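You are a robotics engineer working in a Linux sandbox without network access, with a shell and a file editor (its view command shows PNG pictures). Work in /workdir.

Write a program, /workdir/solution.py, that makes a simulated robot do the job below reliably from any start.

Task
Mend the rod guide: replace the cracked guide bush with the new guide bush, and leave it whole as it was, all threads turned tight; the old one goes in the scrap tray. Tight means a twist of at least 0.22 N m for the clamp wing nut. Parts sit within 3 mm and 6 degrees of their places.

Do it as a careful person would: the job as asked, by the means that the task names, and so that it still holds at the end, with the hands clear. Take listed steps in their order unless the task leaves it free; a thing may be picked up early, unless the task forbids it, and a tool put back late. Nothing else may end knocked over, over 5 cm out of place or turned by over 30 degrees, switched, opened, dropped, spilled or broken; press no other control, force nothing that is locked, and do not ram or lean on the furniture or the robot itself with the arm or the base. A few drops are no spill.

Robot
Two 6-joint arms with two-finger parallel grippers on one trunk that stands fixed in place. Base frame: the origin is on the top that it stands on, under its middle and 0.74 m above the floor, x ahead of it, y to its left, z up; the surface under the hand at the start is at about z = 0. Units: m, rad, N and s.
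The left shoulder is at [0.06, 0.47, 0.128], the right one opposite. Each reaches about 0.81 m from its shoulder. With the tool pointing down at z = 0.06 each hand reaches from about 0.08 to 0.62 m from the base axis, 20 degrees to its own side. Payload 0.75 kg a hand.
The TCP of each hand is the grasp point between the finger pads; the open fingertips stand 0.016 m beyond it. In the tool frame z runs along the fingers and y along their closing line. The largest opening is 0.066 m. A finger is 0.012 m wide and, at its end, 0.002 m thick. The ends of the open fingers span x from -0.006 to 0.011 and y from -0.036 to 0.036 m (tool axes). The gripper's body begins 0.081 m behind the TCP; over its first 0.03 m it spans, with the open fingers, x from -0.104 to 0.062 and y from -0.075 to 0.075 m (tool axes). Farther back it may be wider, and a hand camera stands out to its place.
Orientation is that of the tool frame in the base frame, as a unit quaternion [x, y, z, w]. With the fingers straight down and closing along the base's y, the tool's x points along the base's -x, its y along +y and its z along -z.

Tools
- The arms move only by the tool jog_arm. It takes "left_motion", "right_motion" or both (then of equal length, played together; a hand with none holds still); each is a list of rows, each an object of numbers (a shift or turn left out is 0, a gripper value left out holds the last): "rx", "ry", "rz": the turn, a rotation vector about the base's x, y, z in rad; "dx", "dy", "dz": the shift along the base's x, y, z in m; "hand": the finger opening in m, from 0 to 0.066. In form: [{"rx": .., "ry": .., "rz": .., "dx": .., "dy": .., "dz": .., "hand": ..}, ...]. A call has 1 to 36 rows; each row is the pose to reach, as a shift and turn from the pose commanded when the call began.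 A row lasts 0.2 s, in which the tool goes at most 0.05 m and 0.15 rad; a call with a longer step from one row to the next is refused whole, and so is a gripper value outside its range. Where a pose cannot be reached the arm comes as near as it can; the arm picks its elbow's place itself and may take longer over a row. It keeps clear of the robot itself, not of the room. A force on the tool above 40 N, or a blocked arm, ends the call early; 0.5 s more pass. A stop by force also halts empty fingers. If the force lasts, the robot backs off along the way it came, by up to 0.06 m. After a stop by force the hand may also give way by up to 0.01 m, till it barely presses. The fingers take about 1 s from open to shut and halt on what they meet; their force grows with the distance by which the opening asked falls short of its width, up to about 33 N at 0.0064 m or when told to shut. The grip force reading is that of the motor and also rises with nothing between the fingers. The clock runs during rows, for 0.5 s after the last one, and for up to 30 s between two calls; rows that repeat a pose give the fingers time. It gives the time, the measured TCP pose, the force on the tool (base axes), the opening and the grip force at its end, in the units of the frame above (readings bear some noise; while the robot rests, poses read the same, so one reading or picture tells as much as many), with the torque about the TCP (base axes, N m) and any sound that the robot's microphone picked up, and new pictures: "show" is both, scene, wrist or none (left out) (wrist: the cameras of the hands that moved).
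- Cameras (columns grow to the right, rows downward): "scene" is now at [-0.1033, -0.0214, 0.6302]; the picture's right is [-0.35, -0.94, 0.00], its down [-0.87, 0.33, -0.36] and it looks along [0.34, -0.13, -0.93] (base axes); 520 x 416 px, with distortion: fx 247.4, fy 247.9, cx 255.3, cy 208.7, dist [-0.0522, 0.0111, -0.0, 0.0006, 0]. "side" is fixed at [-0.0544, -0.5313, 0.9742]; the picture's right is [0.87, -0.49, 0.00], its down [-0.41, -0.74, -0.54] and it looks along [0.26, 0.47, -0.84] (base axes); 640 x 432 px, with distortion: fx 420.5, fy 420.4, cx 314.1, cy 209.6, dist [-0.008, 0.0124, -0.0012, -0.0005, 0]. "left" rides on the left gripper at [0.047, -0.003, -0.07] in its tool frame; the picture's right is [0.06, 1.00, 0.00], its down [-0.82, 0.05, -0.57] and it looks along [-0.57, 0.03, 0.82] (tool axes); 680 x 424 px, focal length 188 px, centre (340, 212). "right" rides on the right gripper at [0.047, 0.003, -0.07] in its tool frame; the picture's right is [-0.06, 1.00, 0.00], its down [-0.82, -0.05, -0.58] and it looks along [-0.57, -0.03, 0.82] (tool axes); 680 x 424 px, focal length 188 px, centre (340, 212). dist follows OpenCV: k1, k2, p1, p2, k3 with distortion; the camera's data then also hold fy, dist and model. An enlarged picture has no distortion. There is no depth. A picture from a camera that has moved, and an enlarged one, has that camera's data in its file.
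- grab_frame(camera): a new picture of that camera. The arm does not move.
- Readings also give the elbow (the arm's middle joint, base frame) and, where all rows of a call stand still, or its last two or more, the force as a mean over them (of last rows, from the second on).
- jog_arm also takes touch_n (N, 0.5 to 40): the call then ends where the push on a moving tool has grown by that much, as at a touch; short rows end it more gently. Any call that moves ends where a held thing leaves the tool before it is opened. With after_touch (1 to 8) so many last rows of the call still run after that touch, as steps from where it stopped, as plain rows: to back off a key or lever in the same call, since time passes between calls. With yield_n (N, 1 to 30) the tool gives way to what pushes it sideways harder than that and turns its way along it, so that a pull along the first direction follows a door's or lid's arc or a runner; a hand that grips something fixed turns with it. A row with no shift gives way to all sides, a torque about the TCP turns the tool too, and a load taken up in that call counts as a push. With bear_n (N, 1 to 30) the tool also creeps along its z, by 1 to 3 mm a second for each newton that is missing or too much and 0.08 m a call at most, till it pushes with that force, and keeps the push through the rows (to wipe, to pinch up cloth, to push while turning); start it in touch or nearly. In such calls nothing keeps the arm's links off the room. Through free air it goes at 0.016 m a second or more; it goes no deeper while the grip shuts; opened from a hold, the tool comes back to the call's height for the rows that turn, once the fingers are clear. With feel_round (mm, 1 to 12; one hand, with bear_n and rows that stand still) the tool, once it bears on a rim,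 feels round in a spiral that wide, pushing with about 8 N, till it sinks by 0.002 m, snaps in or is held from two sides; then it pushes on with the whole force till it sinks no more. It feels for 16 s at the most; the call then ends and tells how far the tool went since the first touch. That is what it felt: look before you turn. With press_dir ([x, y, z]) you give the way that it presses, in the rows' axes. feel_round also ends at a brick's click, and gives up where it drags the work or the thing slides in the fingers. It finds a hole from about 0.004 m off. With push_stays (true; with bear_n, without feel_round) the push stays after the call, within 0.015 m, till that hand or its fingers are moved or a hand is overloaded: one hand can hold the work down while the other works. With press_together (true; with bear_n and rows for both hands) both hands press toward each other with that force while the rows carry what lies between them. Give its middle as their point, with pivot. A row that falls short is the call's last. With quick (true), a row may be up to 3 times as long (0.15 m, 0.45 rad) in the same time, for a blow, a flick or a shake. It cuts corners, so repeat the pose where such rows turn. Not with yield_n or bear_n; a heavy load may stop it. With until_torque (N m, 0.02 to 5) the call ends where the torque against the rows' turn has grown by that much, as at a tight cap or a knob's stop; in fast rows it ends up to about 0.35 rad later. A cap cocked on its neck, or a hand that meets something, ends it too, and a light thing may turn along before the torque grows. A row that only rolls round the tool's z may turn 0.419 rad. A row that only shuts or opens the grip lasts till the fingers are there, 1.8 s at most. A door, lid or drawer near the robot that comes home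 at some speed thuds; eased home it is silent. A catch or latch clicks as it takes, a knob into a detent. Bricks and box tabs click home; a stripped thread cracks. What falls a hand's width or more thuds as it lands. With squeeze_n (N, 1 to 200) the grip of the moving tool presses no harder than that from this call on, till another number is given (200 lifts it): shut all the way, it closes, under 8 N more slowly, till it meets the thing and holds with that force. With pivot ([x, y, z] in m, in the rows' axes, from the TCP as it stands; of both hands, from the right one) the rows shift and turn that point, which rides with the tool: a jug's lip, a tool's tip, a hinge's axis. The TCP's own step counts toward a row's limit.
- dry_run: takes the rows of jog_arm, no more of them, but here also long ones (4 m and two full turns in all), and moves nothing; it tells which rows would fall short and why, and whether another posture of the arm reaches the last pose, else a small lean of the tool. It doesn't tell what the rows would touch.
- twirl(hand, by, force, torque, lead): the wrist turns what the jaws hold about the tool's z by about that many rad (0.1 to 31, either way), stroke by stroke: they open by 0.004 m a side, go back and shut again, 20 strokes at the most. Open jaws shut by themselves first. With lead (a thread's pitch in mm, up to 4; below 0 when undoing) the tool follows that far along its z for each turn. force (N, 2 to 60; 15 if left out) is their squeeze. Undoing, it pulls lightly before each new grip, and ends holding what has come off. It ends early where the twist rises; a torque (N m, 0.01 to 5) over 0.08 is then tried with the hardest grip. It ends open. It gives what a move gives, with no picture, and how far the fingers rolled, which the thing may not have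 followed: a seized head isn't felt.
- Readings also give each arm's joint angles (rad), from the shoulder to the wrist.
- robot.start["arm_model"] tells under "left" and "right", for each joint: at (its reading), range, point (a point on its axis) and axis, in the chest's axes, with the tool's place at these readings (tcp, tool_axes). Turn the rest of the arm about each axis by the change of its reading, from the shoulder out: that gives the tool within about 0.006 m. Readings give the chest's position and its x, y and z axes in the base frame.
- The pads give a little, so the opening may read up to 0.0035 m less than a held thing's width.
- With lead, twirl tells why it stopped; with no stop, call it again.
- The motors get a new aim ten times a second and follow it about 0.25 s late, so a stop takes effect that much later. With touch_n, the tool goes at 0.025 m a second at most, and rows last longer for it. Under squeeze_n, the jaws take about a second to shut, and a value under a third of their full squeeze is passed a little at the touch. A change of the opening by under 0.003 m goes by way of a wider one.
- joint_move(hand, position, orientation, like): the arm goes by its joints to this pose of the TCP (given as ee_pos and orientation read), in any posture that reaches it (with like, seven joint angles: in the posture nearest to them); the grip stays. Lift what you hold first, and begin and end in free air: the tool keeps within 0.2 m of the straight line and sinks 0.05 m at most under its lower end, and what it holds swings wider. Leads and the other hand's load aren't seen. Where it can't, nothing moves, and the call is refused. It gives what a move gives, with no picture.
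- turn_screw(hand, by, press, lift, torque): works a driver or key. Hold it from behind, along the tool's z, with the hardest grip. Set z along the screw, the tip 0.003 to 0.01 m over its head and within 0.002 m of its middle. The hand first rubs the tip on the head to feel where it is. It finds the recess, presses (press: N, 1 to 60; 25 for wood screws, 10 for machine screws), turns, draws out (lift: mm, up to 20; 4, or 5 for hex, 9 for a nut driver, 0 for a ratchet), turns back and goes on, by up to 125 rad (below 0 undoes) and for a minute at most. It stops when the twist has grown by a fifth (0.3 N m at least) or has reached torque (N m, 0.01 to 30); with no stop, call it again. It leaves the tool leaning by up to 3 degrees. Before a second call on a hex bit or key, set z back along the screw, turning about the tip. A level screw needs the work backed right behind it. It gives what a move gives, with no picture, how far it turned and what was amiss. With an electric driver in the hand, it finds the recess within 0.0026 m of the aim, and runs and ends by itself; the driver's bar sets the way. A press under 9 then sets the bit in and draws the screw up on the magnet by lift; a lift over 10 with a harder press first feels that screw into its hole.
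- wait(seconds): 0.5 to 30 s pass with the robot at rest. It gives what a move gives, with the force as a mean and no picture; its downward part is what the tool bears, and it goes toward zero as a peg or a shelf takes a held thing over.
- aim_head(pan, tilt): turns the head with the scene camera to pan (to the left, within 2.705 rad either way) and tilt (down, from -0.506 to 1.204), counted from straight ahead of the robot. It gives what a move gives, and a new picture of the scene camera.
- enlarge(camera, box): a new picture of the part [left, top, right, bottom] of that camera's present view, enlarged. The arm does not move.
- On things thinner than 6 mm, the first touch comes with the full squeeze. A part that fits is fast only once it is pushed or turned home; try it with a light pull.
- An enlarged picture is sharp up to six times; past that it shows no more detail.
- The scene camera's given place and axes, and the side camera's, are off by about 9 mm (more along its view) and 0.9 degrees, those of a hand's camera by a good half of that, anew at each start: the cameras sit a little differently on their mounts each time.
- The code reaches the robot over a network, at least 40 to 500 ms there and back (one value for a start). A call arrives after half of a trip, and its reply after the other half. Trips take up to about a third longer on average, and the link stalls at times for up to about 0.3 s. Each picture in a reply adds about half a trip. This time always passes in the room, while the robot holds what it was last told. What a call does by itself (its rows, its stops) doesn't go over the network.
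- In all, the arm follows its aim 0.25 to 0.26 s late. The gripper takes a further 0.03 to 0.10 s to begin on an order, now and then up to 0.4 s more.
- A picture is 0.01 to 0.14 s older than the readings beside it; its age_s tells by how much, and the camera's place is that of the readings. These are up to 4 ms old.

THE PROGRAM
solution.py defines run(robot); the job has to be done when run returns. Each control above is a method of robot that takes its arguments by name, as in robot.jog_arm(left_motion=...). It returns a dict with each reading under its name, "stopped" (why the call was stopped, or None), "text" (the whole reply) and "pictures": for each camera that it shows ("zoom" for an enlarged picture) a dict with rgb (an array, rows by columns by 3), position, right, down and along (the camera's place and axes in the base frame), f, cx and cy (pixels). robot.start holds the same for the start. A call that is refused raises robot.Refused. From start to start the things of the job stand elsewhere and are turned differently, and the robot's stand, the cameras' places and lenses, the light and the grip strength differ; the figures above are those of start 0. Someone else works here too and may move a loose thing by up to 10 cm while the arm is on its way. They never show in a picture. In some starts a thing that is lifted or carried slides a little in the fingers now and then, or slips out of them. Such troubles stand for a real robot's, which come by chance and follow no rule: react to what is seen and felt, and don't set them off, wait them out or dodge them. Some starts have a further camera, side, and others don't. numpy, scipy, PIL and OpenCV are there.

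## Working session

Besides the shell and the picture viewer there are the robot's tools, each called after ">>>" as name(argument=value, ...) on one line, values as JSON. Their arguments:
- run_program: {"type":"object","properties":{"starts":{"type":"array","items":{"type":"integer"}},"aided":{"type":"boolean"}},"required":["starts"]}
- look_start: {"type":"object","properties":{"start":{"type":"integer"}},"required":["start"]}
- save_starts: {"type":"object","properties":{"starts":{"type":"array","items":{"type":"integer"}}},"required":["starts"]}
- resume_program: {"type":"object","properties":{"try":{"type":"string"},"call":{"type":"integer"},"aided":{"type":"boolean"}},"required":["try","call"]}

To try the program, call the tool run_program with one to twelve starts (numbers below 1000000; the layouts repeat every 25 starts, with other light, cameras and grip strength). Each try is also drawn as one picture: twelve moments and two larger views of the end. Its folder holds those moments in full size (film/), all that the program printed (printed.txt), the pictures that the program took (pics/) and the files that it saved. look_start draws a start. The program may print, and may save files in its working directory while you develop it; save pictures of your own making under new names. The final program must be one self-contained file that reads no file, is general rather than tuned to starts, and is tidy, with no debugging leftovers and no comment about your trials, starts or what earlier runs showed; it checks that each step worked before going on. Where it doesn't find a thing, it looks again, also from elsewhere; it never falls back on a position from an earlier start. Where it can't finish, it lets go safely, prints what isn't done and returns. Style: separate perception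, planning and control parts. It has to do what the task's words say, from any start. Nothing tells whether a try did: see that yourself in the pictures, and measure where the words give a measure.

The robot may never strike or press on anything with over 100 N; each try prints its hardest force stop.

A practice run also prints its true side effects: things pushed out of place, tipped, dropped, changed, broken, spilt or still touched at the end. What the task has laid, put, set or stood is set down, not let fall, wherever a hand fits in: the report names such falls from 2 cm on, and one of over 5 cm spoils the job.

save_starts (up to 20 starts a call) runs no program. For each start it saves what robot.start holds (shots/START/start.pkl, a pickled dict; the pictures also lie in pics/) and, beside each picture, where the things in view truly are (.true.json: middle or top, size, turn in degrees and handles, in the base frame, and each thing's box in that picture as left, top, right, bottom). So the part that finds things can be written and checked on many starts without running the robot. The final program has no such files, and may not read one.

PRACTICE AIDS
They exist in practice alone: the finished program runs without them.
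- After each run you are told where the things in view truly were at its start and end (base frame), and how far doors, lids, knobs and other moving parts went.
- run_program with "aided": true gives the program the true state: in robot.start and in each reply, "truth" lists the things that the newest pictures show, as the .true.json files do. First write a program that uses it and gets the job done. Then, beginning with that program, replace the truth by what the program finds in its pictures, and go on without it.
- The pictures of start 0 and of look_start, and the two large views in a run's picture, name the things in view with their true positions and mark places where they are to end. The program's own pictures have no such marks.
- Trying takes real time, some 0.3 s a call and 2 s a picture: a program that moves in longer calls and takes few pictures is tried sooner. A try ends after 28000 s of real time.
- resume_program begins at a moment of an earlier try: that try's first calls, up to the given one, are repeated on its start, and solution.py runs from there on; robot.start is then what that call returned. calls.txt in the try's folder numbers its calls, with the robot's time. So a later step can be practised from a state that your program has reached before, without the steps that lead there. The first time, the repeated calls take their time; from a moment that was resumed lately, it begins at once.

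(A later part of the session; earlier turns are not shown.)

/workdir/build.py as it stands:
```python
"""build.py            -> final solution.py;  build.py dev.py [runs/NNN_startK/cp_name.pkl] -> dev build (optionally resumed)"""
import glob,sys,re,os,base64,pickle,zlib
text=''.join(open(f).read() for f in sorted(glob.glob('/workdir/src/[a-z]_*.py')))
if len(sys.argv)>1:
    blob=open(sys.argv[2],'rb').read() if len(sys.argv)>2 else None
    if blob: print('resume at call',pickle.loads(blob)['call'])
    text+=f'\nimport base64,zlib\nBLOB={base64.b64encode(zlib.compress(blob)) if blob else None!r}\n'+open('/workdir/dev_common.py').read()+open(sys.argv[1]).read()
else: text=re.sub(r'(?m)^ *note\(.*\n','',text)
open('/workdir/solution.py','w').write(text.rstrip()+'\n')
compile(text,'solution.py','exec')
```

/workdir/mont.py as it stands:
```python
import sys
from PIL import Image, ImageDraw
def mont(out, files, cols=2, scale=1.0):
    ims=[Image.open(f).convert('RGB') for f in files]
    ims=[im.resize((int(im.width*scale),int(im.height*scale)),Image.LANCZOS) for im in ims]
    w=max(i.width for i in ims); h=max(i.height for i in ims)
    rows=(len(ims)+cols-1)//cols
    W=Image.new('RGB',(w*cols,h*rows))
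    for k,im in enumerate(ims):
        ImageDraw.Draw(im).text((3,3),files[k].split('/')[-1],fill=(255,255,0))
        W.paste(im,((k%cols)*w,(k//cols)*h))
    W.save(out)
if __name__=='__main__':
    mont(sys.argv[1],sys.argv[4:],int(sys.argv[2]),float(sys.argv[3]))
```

View /workdir/tmp/m.png

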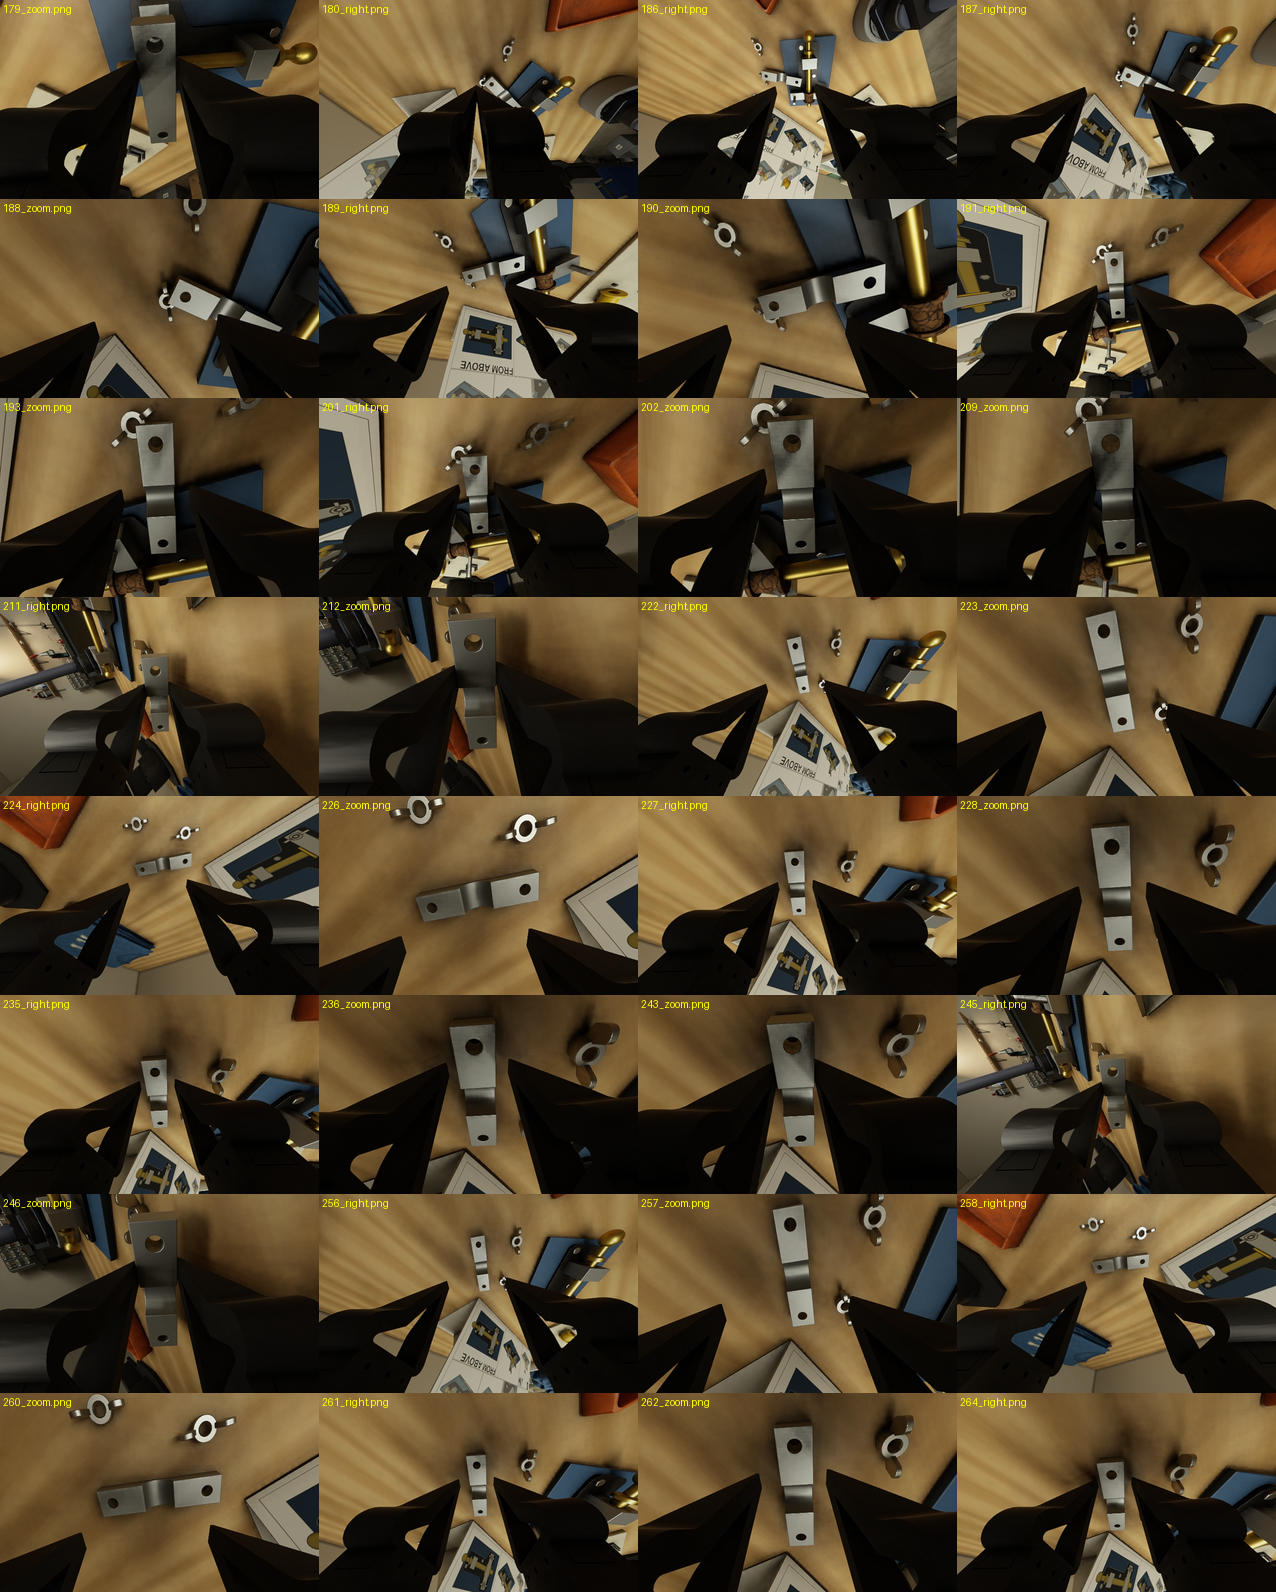

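```bash
cd /workdir/runs/031_start24/pics && ls | grep png | sort -n | awk -F_ '$1>330' | tr '\n' ' ' | sed 's/.png//g; s/_right/r/g; s/_zoom/z/g; s/_left/l/g; s/_scene/s/g'; echo; awk '$2>740 && $2<800' ../calls.txt | head -3
```

```text
341r 342z 343r 344z 357r 358z 359r 360z 372r 373z 374r 375z 385r 386r 387z 393r 394z 399r 400r 401z 403r 404z 408z 409r 410z 411r 412z 418r 420z 421r 422z 427r 428z 429r 430z 438r 439z 440r 441z 448r 449r 450z 457r 458z 462r 463r 464z 466r 467z 474z 475r 476z 477r 478z 488r 489z 490r 491z 502r 503z 504r 505z 515r 516z 517r 518z 529r 530r 531z 538r 539z 543r 544r 545z 547r 548z 554z 555r 556z 557r 558z 565r 566z 567r 568z 573r 574z 575r 576z 582r 584z 585r 586z 593r 594r 595z 602r 603z 607r 608r 609z 612r 613z 620z 621r 626r 627r 628z 629z 630z 631z 632z 633z 634z 635z 636z 637z 638z 639z 641r 642z 643r 644z 651r 652z 657z 658r 659z 667r 669z 670r 671z 672r 673z 679r 680z 689z 690r 691z 700r 701z 702r 703z 704r 705z 712r 713z 720z 722r 723z 732r 733z 734r 735z 736r 737z 743r 744z 749z 750r 751z 759r 761z 762r 763z 764r 765z 767r 768z 774z 775r 776z 777r 778z 787r 788z 789r 790z 804r 805z 806r 807z 816r 817z 818r 819z 828r 829r 830z 837r 838z 842r 843r 844z 847r 848z 855z 856r 857z 858r 859z 870r 871z 872r 873z 877r 878r 879z 880r 881z 882r 883z 891r 892z 900z 901r 902z 908r 909z 910r 911z 912r 913z 915r 916z 921z 922r 923z 924r 925z 932r 933z 934r 935z 936r 944r 945z 952r 953z 960r 961z 965r 966z 969r 970z 990r 991z 1005r 1006z 1007r 1008z 1012r 1013r 1014z 1015r 1016z 1017r 1018z 1020r 1021z 1025z 1026r 1027z 1028r 1029z 1035r 1036z 1037r 1038z 1044r 1045z 1046r 1047z 1048r 1057r 1058z 1065r 1066z 1072r 1073z 1081r 1082z 1084r 1085z 1102r 1103z 1121r 1122z 
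325 742.1 s jog_arm
326 742.6 s enlarge
327 745.2 s jog_arm
```

```bash
cd /workdir/runs/031_start24/pics && python3 /workdir/mont.py /workdir/tmp/m.png 5 0.38 342_zoom.png 344_zoom.png 358_zoom.png 360_zoom.png 373_zoom.png 375_zoom.png 394_zoom.png 401_zoom.png 410_zoom.png 412_zoom.png 420_zoom.png 428_zoom.png 439_zoom.png 476_zoom.png 556_zoom.png 609_zoom.png 620_zoom.png 621_right.png 627_right.png 639_zoom.png 642_zoom.png 644_zoom.png 652_zoom.png 659_zoom.png 669_zoom.png 671_zoom.png 691_zoom.png 701_zoom.png 723_zoom.png 733_zoom.png 751_zoom.png 761_zoom.png 776_zoom.png 857_zoom.png 879_zoom.png 902_zoom.png 909_zoom.png 923_zoom.png 935_zoom.png 945_zoom.png
```

```text
(no output)
```

View /workdir/tmp/m.png

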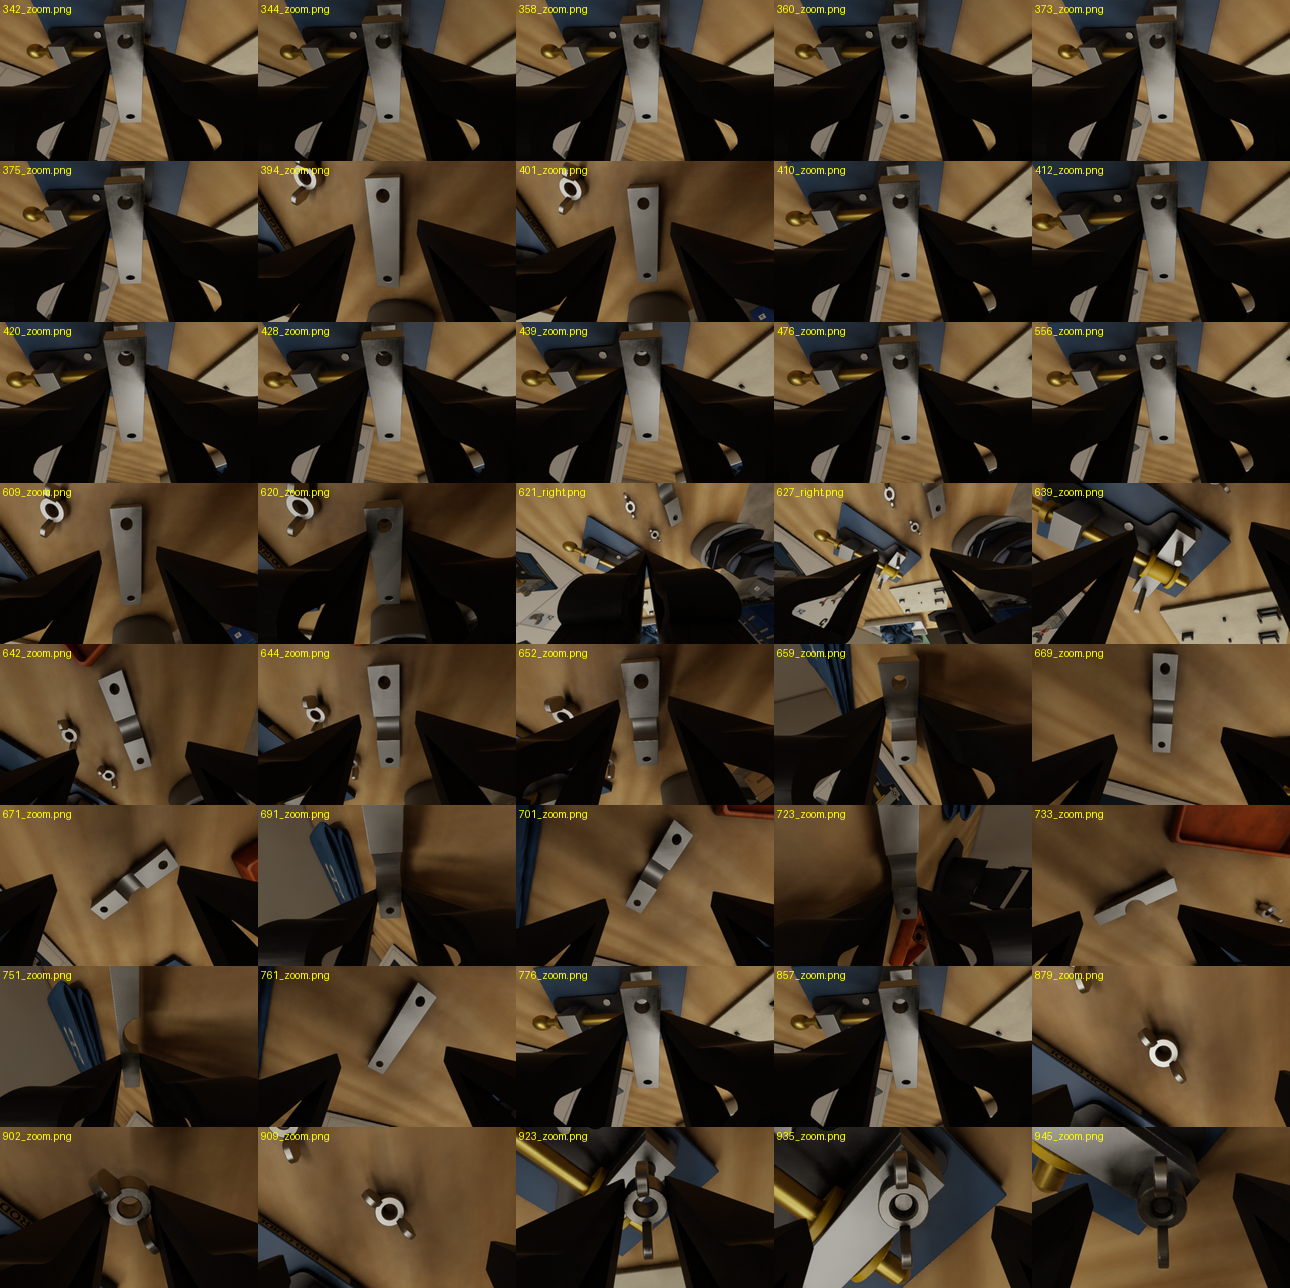

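```bash
cd /workdir && sed -i '1s/.*/STEP=[0]; DROPS=0; LAST=9; Job.TRIES=2/' dev1.py && python3 build.py dev1.py
```

```text
(no output)
```

>>> run_program(starts=[24,49], aided=true)

```text
start 24: the program ran to its end; ended at 695 s after 292 calls; force stops 0; side effects: none; picture: runs/032_start24/film.png
truly, at the start (base frame, m): rod guide middle [0.242, -0.035, 0.038], turned -54.0 degrees; new guide bush middle [0.066, 0.142, 0.027], turned 167.0 degrees; shift rod middle [0.251, -0.048, 0.042], turned -54.0 degrees; bush clamp middle [0.218, -0.002, 0.051], turned -54.0 degrees; clamp wing nut middle [0.184, -0.027, 0.071], turned -54.0 degrees; clamp wing nut middle [0.252, 0.023, 0.071], turned -54.0 degrees; cracked guide bush middle [0.218, -0.002, 0.042], turned -54.0 degrees; scrap tray top [0.097, -0.281, 0.004], turned -61.0 degrees; folded work t-shirt middle [0.387, -0.594, 0.029], turned -89.0 degrees; folded work t-shirt middle [0.404, -0.589, 0.009], turned -91.0 degrees; rod guide leaflet middle [0.506, -0.12, 0.133], turned -80.0 degrees; first cream parts board middle [0.166, 0.236, 0.013], turned -92.0 degrees; scrap tray middle [0.097, -0.281, 0.015], turned -61.0 degrees
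truly, at the end (base frame, m): rod guide middle [0.242, -0.034, 0.038], turned -54.0 degrees; new guide bush middle [0.218, -0.002, 0.042], turned 127.0 degrees; shift rod middle [0.252, -0.048, 0.042], turned -53.0 degrees; bush clamp middle [0.218, -0.003, 0.051], turned -53.0 degrees; clamp wing nut middle [0.127, -0.084, 0.012], turned 91.0 degrees; clamp wing nut middle [0.151, -0.136, 0.012], turned -119.0 degrees; cracked guide bush middle [0.09, -0.277, 0.021], turned 28.0 degrees; scrap tray top [0.097, -0.281, 0.004], turned -61.0 degrees; first cream parts board middle [0.166, 0.236, 0.013], turned -92.0 degrees; scrap tray middle [0.097, -0.281, 0.015], turned -61.0 degrees; rod guide leaflet middle [0.506, -0.12, 0.133], turned -80.0 degrees; blue work t-shirt middle [0.404, 0.557, 0.048], its own corners (two of the hem, then the upper outer ends) [[0.42, 0.581, 0.071], [0.314, 0.531, 0.005], [0.39, 0.574, 0.005], [0.468, 0.439, 0.005]], the middle of its top edge [0.419, 0.511, 0.01], 13% lying open; wash basket middle [0.398, 0.55, 0.02], turned -90.0 degrees
done

start 49: the program ran to its end; ended at 578 s after 286 calls; force stops 0; side effects: none; picture: runs/032_start49/film.png
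truly, at the start (base frame, m): rod guide middle [0.242, -0.035, 0.038], turned -54.0 degrees; new guide bush middle [0.066, 0.142, 0.027], turned 167.0 degrees; shift rod middle [0.251, -0.048, 0.042], turned -54.0 degrees; bush clamp middle [0.218, -0.002, 0.051], turned -54.0 degrees; clamp wing nut middle [0.184, -0.027, 0.071], turned -54.0 degrees; clamp wing nut middle [0.252, 0.023, 0.071], turned -54.0 degrees; cracked guide bush middle [0.218, -0.002, 0.042], turned -54.0 degrees; scrap tray top [0.097, -0.281, 0.004], turned -61.0 degrees; folded work t-shirt middle [0.387, -0.594, 0.029], turned -89.0 degrees; folded work t-shirt middle [0.404, -0.589, 0.009], turned -91.0 degrees; rod guide leaflet middle [0.506, -0.12, 0.133], turned -80.0 degrees; first cream parts board middle [0.166, 0.236, 0.013], turned -92.0 degrees; scrap tray middle [0.097, -0.281, 0.015], turned -61.0 degrees
truly, at the end (base frame, m): rod guide middle [0.242, -0.034, 0.038], turned -54.0 degrees; new guide bush middle [0.218, -0.002, 0.042], turned 126.0 degrees; shift rod middle [0.252, -0.048, 0.042], turned -53.0 degrees; bush clamp middle [0.218, -0.002, 0.051], turned -54.0 degrees; clamp wing nut middle [0.131, -0.089, 0.012], turned -90.0 degrees; clamp wing nut middle [0.17, -0.142, 0.012], turned -90.0 degrees; cracked guide bush middle [0.095, -0.282, 0.021], turned 28.0 degrees; scrap tray top [0.097, -0.281, 0.004], turned -61.0 degrees; first cream parts board middle [0.166, 0.236, 0.013], turned -92.0 degrees; scrap tray middle [0.097, -0.281, 0.015], turned -61.0 degrees; rod guide leaflet middle [0.506, -0.12, 0.133], turned -80.0 degrees; blue work t-shirt middle [0.404, 0.557, 0.048], its own corners (two of the hem, then the upper outer ends) [[0.42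, 0.581, 0.071], [0.314, 0.531, 0.005], [0.39, 0.574, 0.005], [0.468, 0.439, 0.005]], the middle of its top edge [0.419, 0.511, 0.01], 13% lying open; wash basket middle [0.398, 0.55, 0.02], turned -90.0 degrees
done
```

```bash
cd /workdir; grep -n "=====" runs/032_start24/log.txt | tail -3; grep -E "TROUBLE" runs/032_*/log.txt; awk '/===== 8/{f=1} f' runs/032_start24/log.txt | grep -v " arm \[" | cut -c1-170
```

```text
313:194 ===== 6 fit the new bush 479.4
409:239 ===== 7 push the rod home 586.9
455:259 ===== 8 put the clamp on 631.0
runs/032_start24/log.txt:199 TROUBLE the new bush is not where it was
259 ===== 8 put the clamp on 631.0
259 grasps right 0.0 (True, 24, ([-0.03,  0.02, -1.  ]))
259 grasps left 0.52 (True, 24, ([ 0.03, -0.02, -1.  ]))
259 grasps right 0.01 (True, 24, ([-0.03,  0.02, -1.  ]))
260 go right [-0.54 -1.88 0.59 -0.19 0.2 0.21]
260 sight 0.94 31 [-0.35 0.98 0.26 -0.02 -0.15 -0.2]
261 measure clamp 0.9 258 [-0.38 2.34 -3.61 -0.14 -0.27 0.03]
262 go right [-0.64 -1.11 0.16 -0.06 0.07 0.07]
263 sight 0.89 16 [-0.55 1.77 -0.5 0.02 -0.13 -0.06]
264 measure clamp 0.9 278 [0.49 1.6 -3.34 -0.26 -0.48 -0.08]
265 seize clamp True ([-0.3, -2.7, 0.4], [0.07, -0.04, -0.02], 0.0232, 33.3)
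266 go right [-0.22 -1.33 -1.61 -0.27 0.04 -0]
266   fed 1.6 2.5
267 go right [-0.28 -0.54 -1.47 -0.39 0.08 0.03]
267   fed 1.5 2.5
267 feed 1.5 -0.0 ([0.3, 3.5, -2.5], [-0.07, -0.05, 0.03], 0.0232, 32.7)
268 measure clamp 0.85 234 [-0.56 2.57 -3.22 0.03 -0.09 -0.73]
268 held clamp [0.7 2.84 -3.73 -0.14 -0.69 -0.84] 23.2
269 go right [-1.5 -0.27 -0.15 -0.01 -0.06 -0.06]
269 sight 0.84 174 [1.4 1.07 0.3 0.74 -0.15 -0.03]
270 measure clamp 0.77 223 [1.04 -0.25 -0.04 -0.4 -4.9 0.29]
270 held clamp [1.74 2.57 -3.75 -0.57 -5.58 -0.55] 23.2
271 go right [0.28 0.95 -2.17 -0.17 -0.01 0.06]
271 sight 0.89 201 [0.58 0.25 0.28 1.25 -0.24 0.19]
272 measure clamp 0.86 249 [-0.63 -0.53 0.86 -0.06 3.54 -0.37]
272 held clamp [1.03 2.06 -2.96 -0.6 -2.04 -0.94] 23.2
273 go right [-1.47 -0.34 0.58 -0.17 0.17 -0.14]
274 trim [-1.41 -0.42 0.58 -0.17 0.17 -0.15]
275 trim [0.6 1.32 1.03 0.33 -0.22 -0.19]
276 trim [0.56 1.14 0.82 0.31 -0.21 -0.19]
277 trim [0.68 1.4 0.85 0.36 -0.22 -0.19]
278 trim [0.68 1.35 0.79 0.36 -0.22 -0.19]
279 trim [0.03 -1.15 0.65 -0.25 -0.08 -0.17]
280 go right [-0.64 -1.18 -0.25 -0.32 0.23 0.03]
280   fed -0.2 -2.4
281 go right [0.12 0.08 1.14 0.02 -0 -0.06]
281   fed 1.1 0.6
282 go right [-0.48 -0.72 0.44 0.25 -0.05 -0.05]
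282   fed 0.4 -4.3
283 go right [-0.26 -0.22 0.55 -0.04 0.02 0.09]
283   fed 0.5 -2.6
284 go right [0.27 0.29 1.36 0.16 -0.13 -0.09]
284   fed 1.4 -0.9
285 go right [-0.29 -0.32 0.52 -0.24 0.11 -0.1]
285   fed 0.5 -4.0
286 go right [-0.03 0.11 1.15 0.01 -0.04 -0.1]
286   fed 1.2 -1.7
287 go right [-0.01 0.09 1.17 0.12 -0.12 0.01]
287   fed 1.2 -2.6
288 go right [0.38 0.84 5.68 0.38 -0.18 0.01]
288   fed 5.7 6.3
289 feed -0.3 -6.0 ([-1.7, -2.8, -2.5], [0.16, -0.09, -0.03], 0.0232, 32.8)
291 go right [-0.14 0.4 0.38 0.1 -0.1 -0]
291 sight 0.8 225 [-0.49 0.53 -0.31 -0.06 -0.11 -0.2]
292 measure clamp 0.88 260 [0.44 -0.21 -1.13 0.89 -0.39 0.74]
292 inserted clamp [-0.05 0.37 -1.11 1.22 -0.23 0.75]
292 truth [('new guide', -40, -1, 42, -179, 4), ('shift rod', 17, 0, 42, 1, 0), ('bush clam', -39, -1, 51, 1, 0), ('clamp win', -27, -122, 12, 145, 0), ('clamp win', 29, 
```

```bash
cd /workdir && cat src/c_models.py src/e_sight.py
```

```text
# ----------------------------------------------------------------------------
# Models. The guide's frame: origin under the plate's middle, x along the rod to its knob
# ----------------------------------------------------------------------------

def mm(*values):
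    return np.array(values, float) * MM


PLATE_TOP = 12 * MM
ROD_HEIGHT = 42 * MM
CLAMP_TOP = 59 * MM
STUD_TOP = 77.5 * MM
TRAY_FLOOR = 4 * MM
SADDLE = mm(-40, 0, 42)
STUDS = (mm(-40, -42, 0), mm(-40, 42, 0))
HUB_RADIUS = 9 * MM
HUB_HEIGHT = 12 * MM
BUSH_LENGTH = 35 * MM
BUSH_RADIUS = 17 * MM
KNOB = mm(103, 0, 0)
KNOB_RADIUS = 11 * MM


def base_model():
    rim = [((6, 26), (82, 26)), ((-54, 58), (-24, 58))]
    shapes = [
        box(mm(-100, 100), mm(-65, 65), mm(0, 12)),
        Lines([(mm(a[0], s * a[1], 18), mm(b[0], s * b[1], 18)) for a, b in rim for s in (-1, 1)]),
        Lines([(mm(92.3, -15, 18), mm(92.3, 15, 18)), (mm(-63, -45, 18), mm(-63, 45, 18))]),
        box(mm(-63, -17), mm(-58, 58), mm(12, 18), drawn=False),
        box(mm(-17, 92.3), mm(-26, 26), mm(12, 18), drawn=False),
        box(mm(42.6, 64.3), mm(-16, 16), mm(18, 57.7)),
        box(mm(-52, -28), mm(-54, 54), mm(18, 28), drawn=False),
    ]
    for s in (-1, 1):
        corners = [mm(-52, s * 14, 42), mm(-52, s * 54, 42), mm(-28, s * 54, 42), mm(-28, s * 14, 42)]
        shapes += [
            box(mm(-52, -28), np.sort(mm(s * 14, s * 54)), mm(18, 42), drawn=False),
            Lines(list(zip(corners, corners[1:])) + [(c, c - mm(0, 0, 24)) for c in corners[1:3]]),
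            Cylinder(mm(-40, s * 42, 42), mm(-40, s * 42, STUD_TOP / MM), 4 * MM, rims=(False, True)),
        ]
    return Body(*shapes)


def nut_model():
    """Origin in the middle of the underside, wings along x."""
    wing = [(8.8, 3.5), (17.95, 8.45), (20.15, 19.4), (19.3, 21.8), (16.75, 23.45), (12.7, 23.55), (10.7, 21.9),
            (7.3, 12)]
    wings = [Prism([mm(s * x, -2, z) for x, z in wing], mm(0, 4, 0), rounded=True) for s in (-1, 1)]
    hub = Cylinder(np.zeros(3), Z * HUB_HEIGHT, HUB_RADIUS, taper=0.35 * MM)
    return Body(hub, *[Ring(Z * z, Z, 5.15 * MM) for z in (0, HUB_HEIGHT)], *wings)


def clamp_model():
    """Origin in the middle of the underside, long side along y."""
    arch = [(-13.5 * np.cos(a), 13.5 * np.sin(a)) for a in np.linspace(0, np.pi, 7)]
    underside = [(-54, 0), *arch, (54, 0)]
    outline = [*underside, (54, 17), (-54, 17), (-54, 0)]
    edges = [(mm(x, *a), mm(x, *b)) for x in (-12, 12) for a, b in zip(outline, outline[1:])]
    edges += [(mm(-12, s * y, z), mm(12, s * y, z)) for s in (-1, 1) for y, z in ((13.5, 0), (54, 0), (54, 17))]
    slices = [Prism([mm(-12, *p) for p in (a, b, (b[0], 17), (a[0], 17))], mm(24, 0, 0), drawn=False)
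              for a, b in zip(underside, underside[1:])]
    holes = [Ring(mm(0, y, z), Z, 5 * MM) for y in (-42, 42) for z in (0, 17)]
    return Body(Lines(edges), *slices, *holes)


def bush_model():
    """Origin in the middle, bore along x."""
    flanges = [Cylinder(mm(s * 12.9, 0, 0), X * s * BUSH_LENGTH / 2, BUSH_RADIUS) for s in (-1, 1)]
    return Body(Cylinder(mm(-12.9, 0, 0), mm(12.9, 0, 0), 13 * MM, rims=(False, False)), *flanges)


def rod_model():
    """Origin on the rod's axis, over the plate's middle when the rod is at its place."""
    return Body(
        Cylinder(mm(-77, 0, 0), mm(72.5, 0, 0), 7 * MM, rims=(False, False)),
        Cylinder(mm(72.5, 0, 0), mm(77.7, 0, 0), 11 * MM),
        Cylinder(mm(77.7, 0, 0), mm(94, 0, 0), 5 * MM, rims=(False, False)),
        Ball(KNOB, KNOB_RADIUS))


def tray_model():
    """Origin in the middle of the underside."""
    edges = [(mm(r, -r, z), mm(r, r, z)) for r, z in ((65.5, 0), (65.5, 29.5), (61.5, TRAY_FLOOR / MM))]
    wall = Body(box(mm(61.5, 65.5), mm(-65.5, 65.5), mm(0, 29.5), drawn=False), Lines(edges))
    return Body(*[Placed(wall, flat_pose(0, 0, 0, k * np.pi / 2)) for k in range(4)])


class Kind:
    """A sort of thing: its shape, how it looks, and the quarter turns by which it may have tumbled."""

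    def __init__(self, body, middle, radius, tumbles=(), colour=None, period=np.pi, round_about_x=False):
        self.body, self.middle, self.radius = body, middle, radius
        self.tumbles, self.colour, self.period, self.round_about_x = tumbles, colour, period, round_about_x
        self.points = body.edges(np.ones(3), 3 * MM)[0]

    def resting(self, rotation):
        """The pose at which the thing, so turned, touches the table with its middle over the origin."""
        x, y, _ = rotation @ self.middle
        return pose((-x, -y, -(self.points @ rotation[2]).min()), rotation)


BASE = Kind(base_model(), mm(0, 0, 12), 0.11, colour="blue", period=2 * np.pi)
TRAY = Kind(tray_model(), mm(0, 0, 15), 0.08, colour="red", period=np.pi / 2)
ROD = Kind(rod_model(), mm(60, 0, 0), 0.06, round_about_x=True)
BUSH = Kind(bush_model(), mm(0, 0, 0), 0.022, [0 * Y, Y], "yellow", round_about_x=True)
OLD_BUSH = Kind(bush_model(), mm(0, 0, 0), 0.022, BUSH.tumbles, round_about_x=True)
CLAMP = Kind(clamp_model(), mm(0, 0, 8.5), 0.056, [0 * Y, Y, 2 * Y])
NUT = Kind(nut_model(), mm(0, 0, 12), 0.022, [0 * X, X, X])

FINGER_END = 16 * MM
FULL_OPENING = 66 * MM
GRIPPER = np.array([mm(x, s * y, -90) for s in (-1, 1) for x, y in (
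    (-104, 8), (-98, 28), (-70, 35), (-45, 55), (-22, 75), (8, 76), (36, 68), (60, 48), (62, 16))[::s]])


def gripper_model(opening):
    """The gripper's body with a margin, and the linkage between it and the fingers, in the tool's frame."""
    outline = cv2.convexHull(GRIPPER[:, :2].astype(np.float32))[:, 0] * 1.08
    linkage = box(mm(-27, 24), mm(-46, 46) + (-opening / 2, opening / 2), mm(-81, -32))
    return Body(Prism([(x, y, -75 * MM) for x, y in outline], -Z * 0.15), linkage)


def finger_edges(opening):
    """The straight edges of both fingers that the hand's camera sees, in the tool's frame."""
    segments = []
    for s in (-1, 1):
        corners = mm((-1.05, -0.1, 16), (8.75, 0, 16.1), (-21.3, 5.65, -40), (8.75, 1.6, 16.1), (14.8, 15.1, -14))
        near, far, root, back, ridge = (corners + Y * opening / 2) * (1, s, 1)
        for a, b, first, last in ((near, far, 0.12, 0.88), (near, root, 0.03, 0.9), (back, ridge, 0.05, 0.9)):
            segments.append((a + first * (b - a), a + last * (b - a)))
    return Body(Lines(segments))


FINGER_SECTIONS = ((16, -1, 9, 2), (6, -5, 11, 6), (-4, -8, 13, 11), (-14, -12, 15, 15), (-26, -16, 19, 34),
                   (-38, -21, 23, 46))
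FINGER = np.array([mm(x, y, z) for z, left, right, thick in FINGER_SECTIONS
                   for x in np.linspace(left, right, 3) for y in np.linspace(0, thick, 3)])


def finger_skin(opening):
    """Points all over the fingers' outsides."""
    return np.vstack([(FINGER + Y * opening / 2) * (1, s, 1) for s in (-1, 1)])


def finger_hulls(opening):
    """Points whose convex hulls cover the fingers."""
    tip = mm((-1.4, 0, 16), (8.4, 0, 16), (8.4, 1.6, 16), (14.3, 15.1, -14), (14.3, 3, -14),
             (-27, 7, -54), (-27, 34, -54), (20, 34, -54), (20, 7, -54))
    root = mm((14.3, 15.1, -14), (14.3, 3, -14), (19, 34, -22), (23, 48, -38), (24, 52, -58), (24, 7, -58),
              (-27, 7, -58), (-27, 52, -58))
    return [(part + Y * opening / 2) * (1, s, 1) for part in (tip, root) for s in (-1, 1)]


def nominal_mount(side):
    """The hand camera's pose in the tool's frame, as drawn."""
    s = 1 if side == "right" else -1
    axes = np.array([(-0.0596 * s, 0.9982, 0), (-0.8167, -0.0487 * s, -0.5749), (-0.5739, -0.0344 * s, 0.8182)])
    return pose(mm(47.2, 2.8 * s, -69.8), Rotation.from_matrix(axes.T).as_matrix())


def find_mount(side, shots):
    """The hand camera's true pose in the tool's frame, from (view, opening) pairs; None if unsure."""
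    drawn = inv(nominal_mount(side))
    view, opening = shots[0]
    candidates = []
    for depth in np.arange(-0.04, 0.041, 0.002):
        T = pose(Z * depth) @ drawn
        outline = Outline(view, finger_edges(opening), T, spacing=5)
        outline.keep(outline.points[:, 2] > -5 * MM)
        if len(outline.points) > 8:
            shift, evidence = outline.best_shift(T, 45, 2, 3)
            candidates.append((evidence, pose(np.r_[shift * (0.09 + depth) / view.f, 0]) @ T))
    T = max(candidates, key=lambda c: c[0])[1]
    stiffness = np.diag(1 / np.r_[[0.03] * 3, [0.7 * DEG] * 3] ** 2)
    for reach in (10, 7, 5, 3, 2, 2):
        outlines = [Outline(v, finger_edges(w), T, spacing=5) for v, w in shots]
        found = [o.search(T, reach) for o in outlines]
        for scale in (0.6 * reach, 0.3 * reach):
            information, pull, met = stiffness.copy(), stiffness @ difference(drawn, T), []
            for outline, (targets, normals, weight) in zip(outlines, found):
                residual, jacobian = outline.misfit(T, targets, normals)
                w = weight / (1 + (residual / scale) ** 2) ** 2
                information += jacobian.T @ (w[:, None] * jacobian)
                pull += jacobian.T @ (w * residual)
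                met += list((weight > 0) & (np.abs(residual) < 1.2))
            T = T @ nudge(-np.linalg.solve(information, pull))
    return inv(T) if np.mean(met) > 0.7 else None


def block_fingers(view, mount, opening):
    for hull in finger_hulls(opening):
        points = apply(inv(mount), hull)
        points[:, 2] = np.maximum(points[:, 2], 4 * MM)
        cv2.fillConvexPoly(view.blocked, cv2.convexHull(view.project(points).astype(np.int32)), 1)
    view.blocked = cv2.dilate(view.blocked, np.ones((7, 7), np.uint8))


COLOURS = {"blue": lambda red, blue: (red < -0.07) & (blue > 0.03),
           "red": lambda red, blue: red > 0.38,
           "yellow": lambda red, blue: (blue < -0.95) & (red < 0.6)}


class Plan:
    """A picture laid flat on the table, to pick out colours and free room."""

    CELL = 3 * MM
    POINTS = np.stack(np.meshgrid(np.arange(-0.12, 0.63, CELL), np.arange(-0.51, 0.51, CELL), indexing="ij"), -1)

    def __init__(self, view, height=0.0):
        points = np.dstack([self.POINTS, np.full(self.POINTS.shape[:2], height)])
        pixels = view.pixels(points)
        self.eye, self.points = view.camera[:3, 3], points
        self.seen = view.free(pixels) & (apply(inv(view.camera), points)[..., 2] > 0.02)
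        self.light, self.red, self.blue = view.tones(pixels)

    def coloured(self, colour):
        return COLOURS[colour](self.red, self.blue) & self.seen

    def standing_out(self):
        """Where the colour differs from that all round."""
        tones = np.dstack([self.light * 40, self.red * 160 + 128, self.blue * 80 + 128])
        tones = np.clip(tones, 0, 255).astype(np.uint8)
        contrast = np.linalg.norm(tones - cv2.medianBlur(tones, 25).astype(float), axis=2)
        return np.clip(contrast / 16 - 0.4, 0, 1) * self.seen

    def covered(self, body):
        """The cells that a body hides, and those next to them."""
        coarse = self.points[::2, ::2]
        hidden = body.hides(self.eye, coarse.reshape(-1, 3)).reshape(coarse.shape[:2])
        hidden = cv2.resize(hidden.astype(np.uint8), self.seen.shape[::-1], interpolation=cv2.INTER_NEAREST)
        return cv2.dilate(hidden, np.ones((5, 5), np.uint8)) > 0

    def bare(self):
        """Where the table's wood shows."""
        woody = self.seen & (self.red > 0.03) & (self.red < 0.35) & (self.blue < -0.2) & (self.blue > -0.7)
        if not woody.any():
            return woody
        red, blue = self.red - np.median(self.red[woody]), self.blue - np.median(self.blue[woody])
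        wood = self.seen & (np.abs(red) < 0.13) & (blue > -0.3) & (blue < 0.15)
        return cv2.medianBlur(wood.astype(np.uint8), 3) > 0

    def patches(self, mask, radius, count):
        """The middles of the patches of about this radius that stand out most, and by how much they do."""
        mask = mask.astype(np.float32)
        inner, outer = (cv2.GaussianBlur(mask, (0, 0), k * radius / self.CELL) for k in (0.5, 1.2))
        merit, found = inner - outer, []
        while len(found) < count and merit.max() > 0.06:
            middle = self.POINTS[np.unravel_index(merit.argmax(), merit.shape)]
            found.append((middle, float(merit.max())))
            merit[np.linalg.norm(self.POINTS - middle, axis=2) < 1.5 * radius] = 0
        return found

    @classmethod
    def depth(cls, mask):
        """How far inside the mask each cell lies; below zero outside it."""
        inside, outside = (cv2.distanceTransform(m.astype(np.uint8), cv2.DIST_L2, 5) for m in (mask, ~mask))
        return np.clip(inside - outside, -1e3, 1e3) * cls.CELL

    @classmethod
    def read(cls, chart, points):
        cells = np.round((np.asarray(points)[..., :2] - cls.POINTS[0, 0]) / cls.CELL).astype(int)
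        cells = np.clip(cells, 0, np.array(chart.shape) - 1)
        return chart[cells[..., 0], cells[..., 1]]

    @classmethod
    def within(cls, T, low, high):
        """The cells under a rectangle in the frame T."""
        local = (cls.POINTS - T[:2, 3]) @ T[:2, :2]
        return ((local > low) & (local < high)).all(-1)
```

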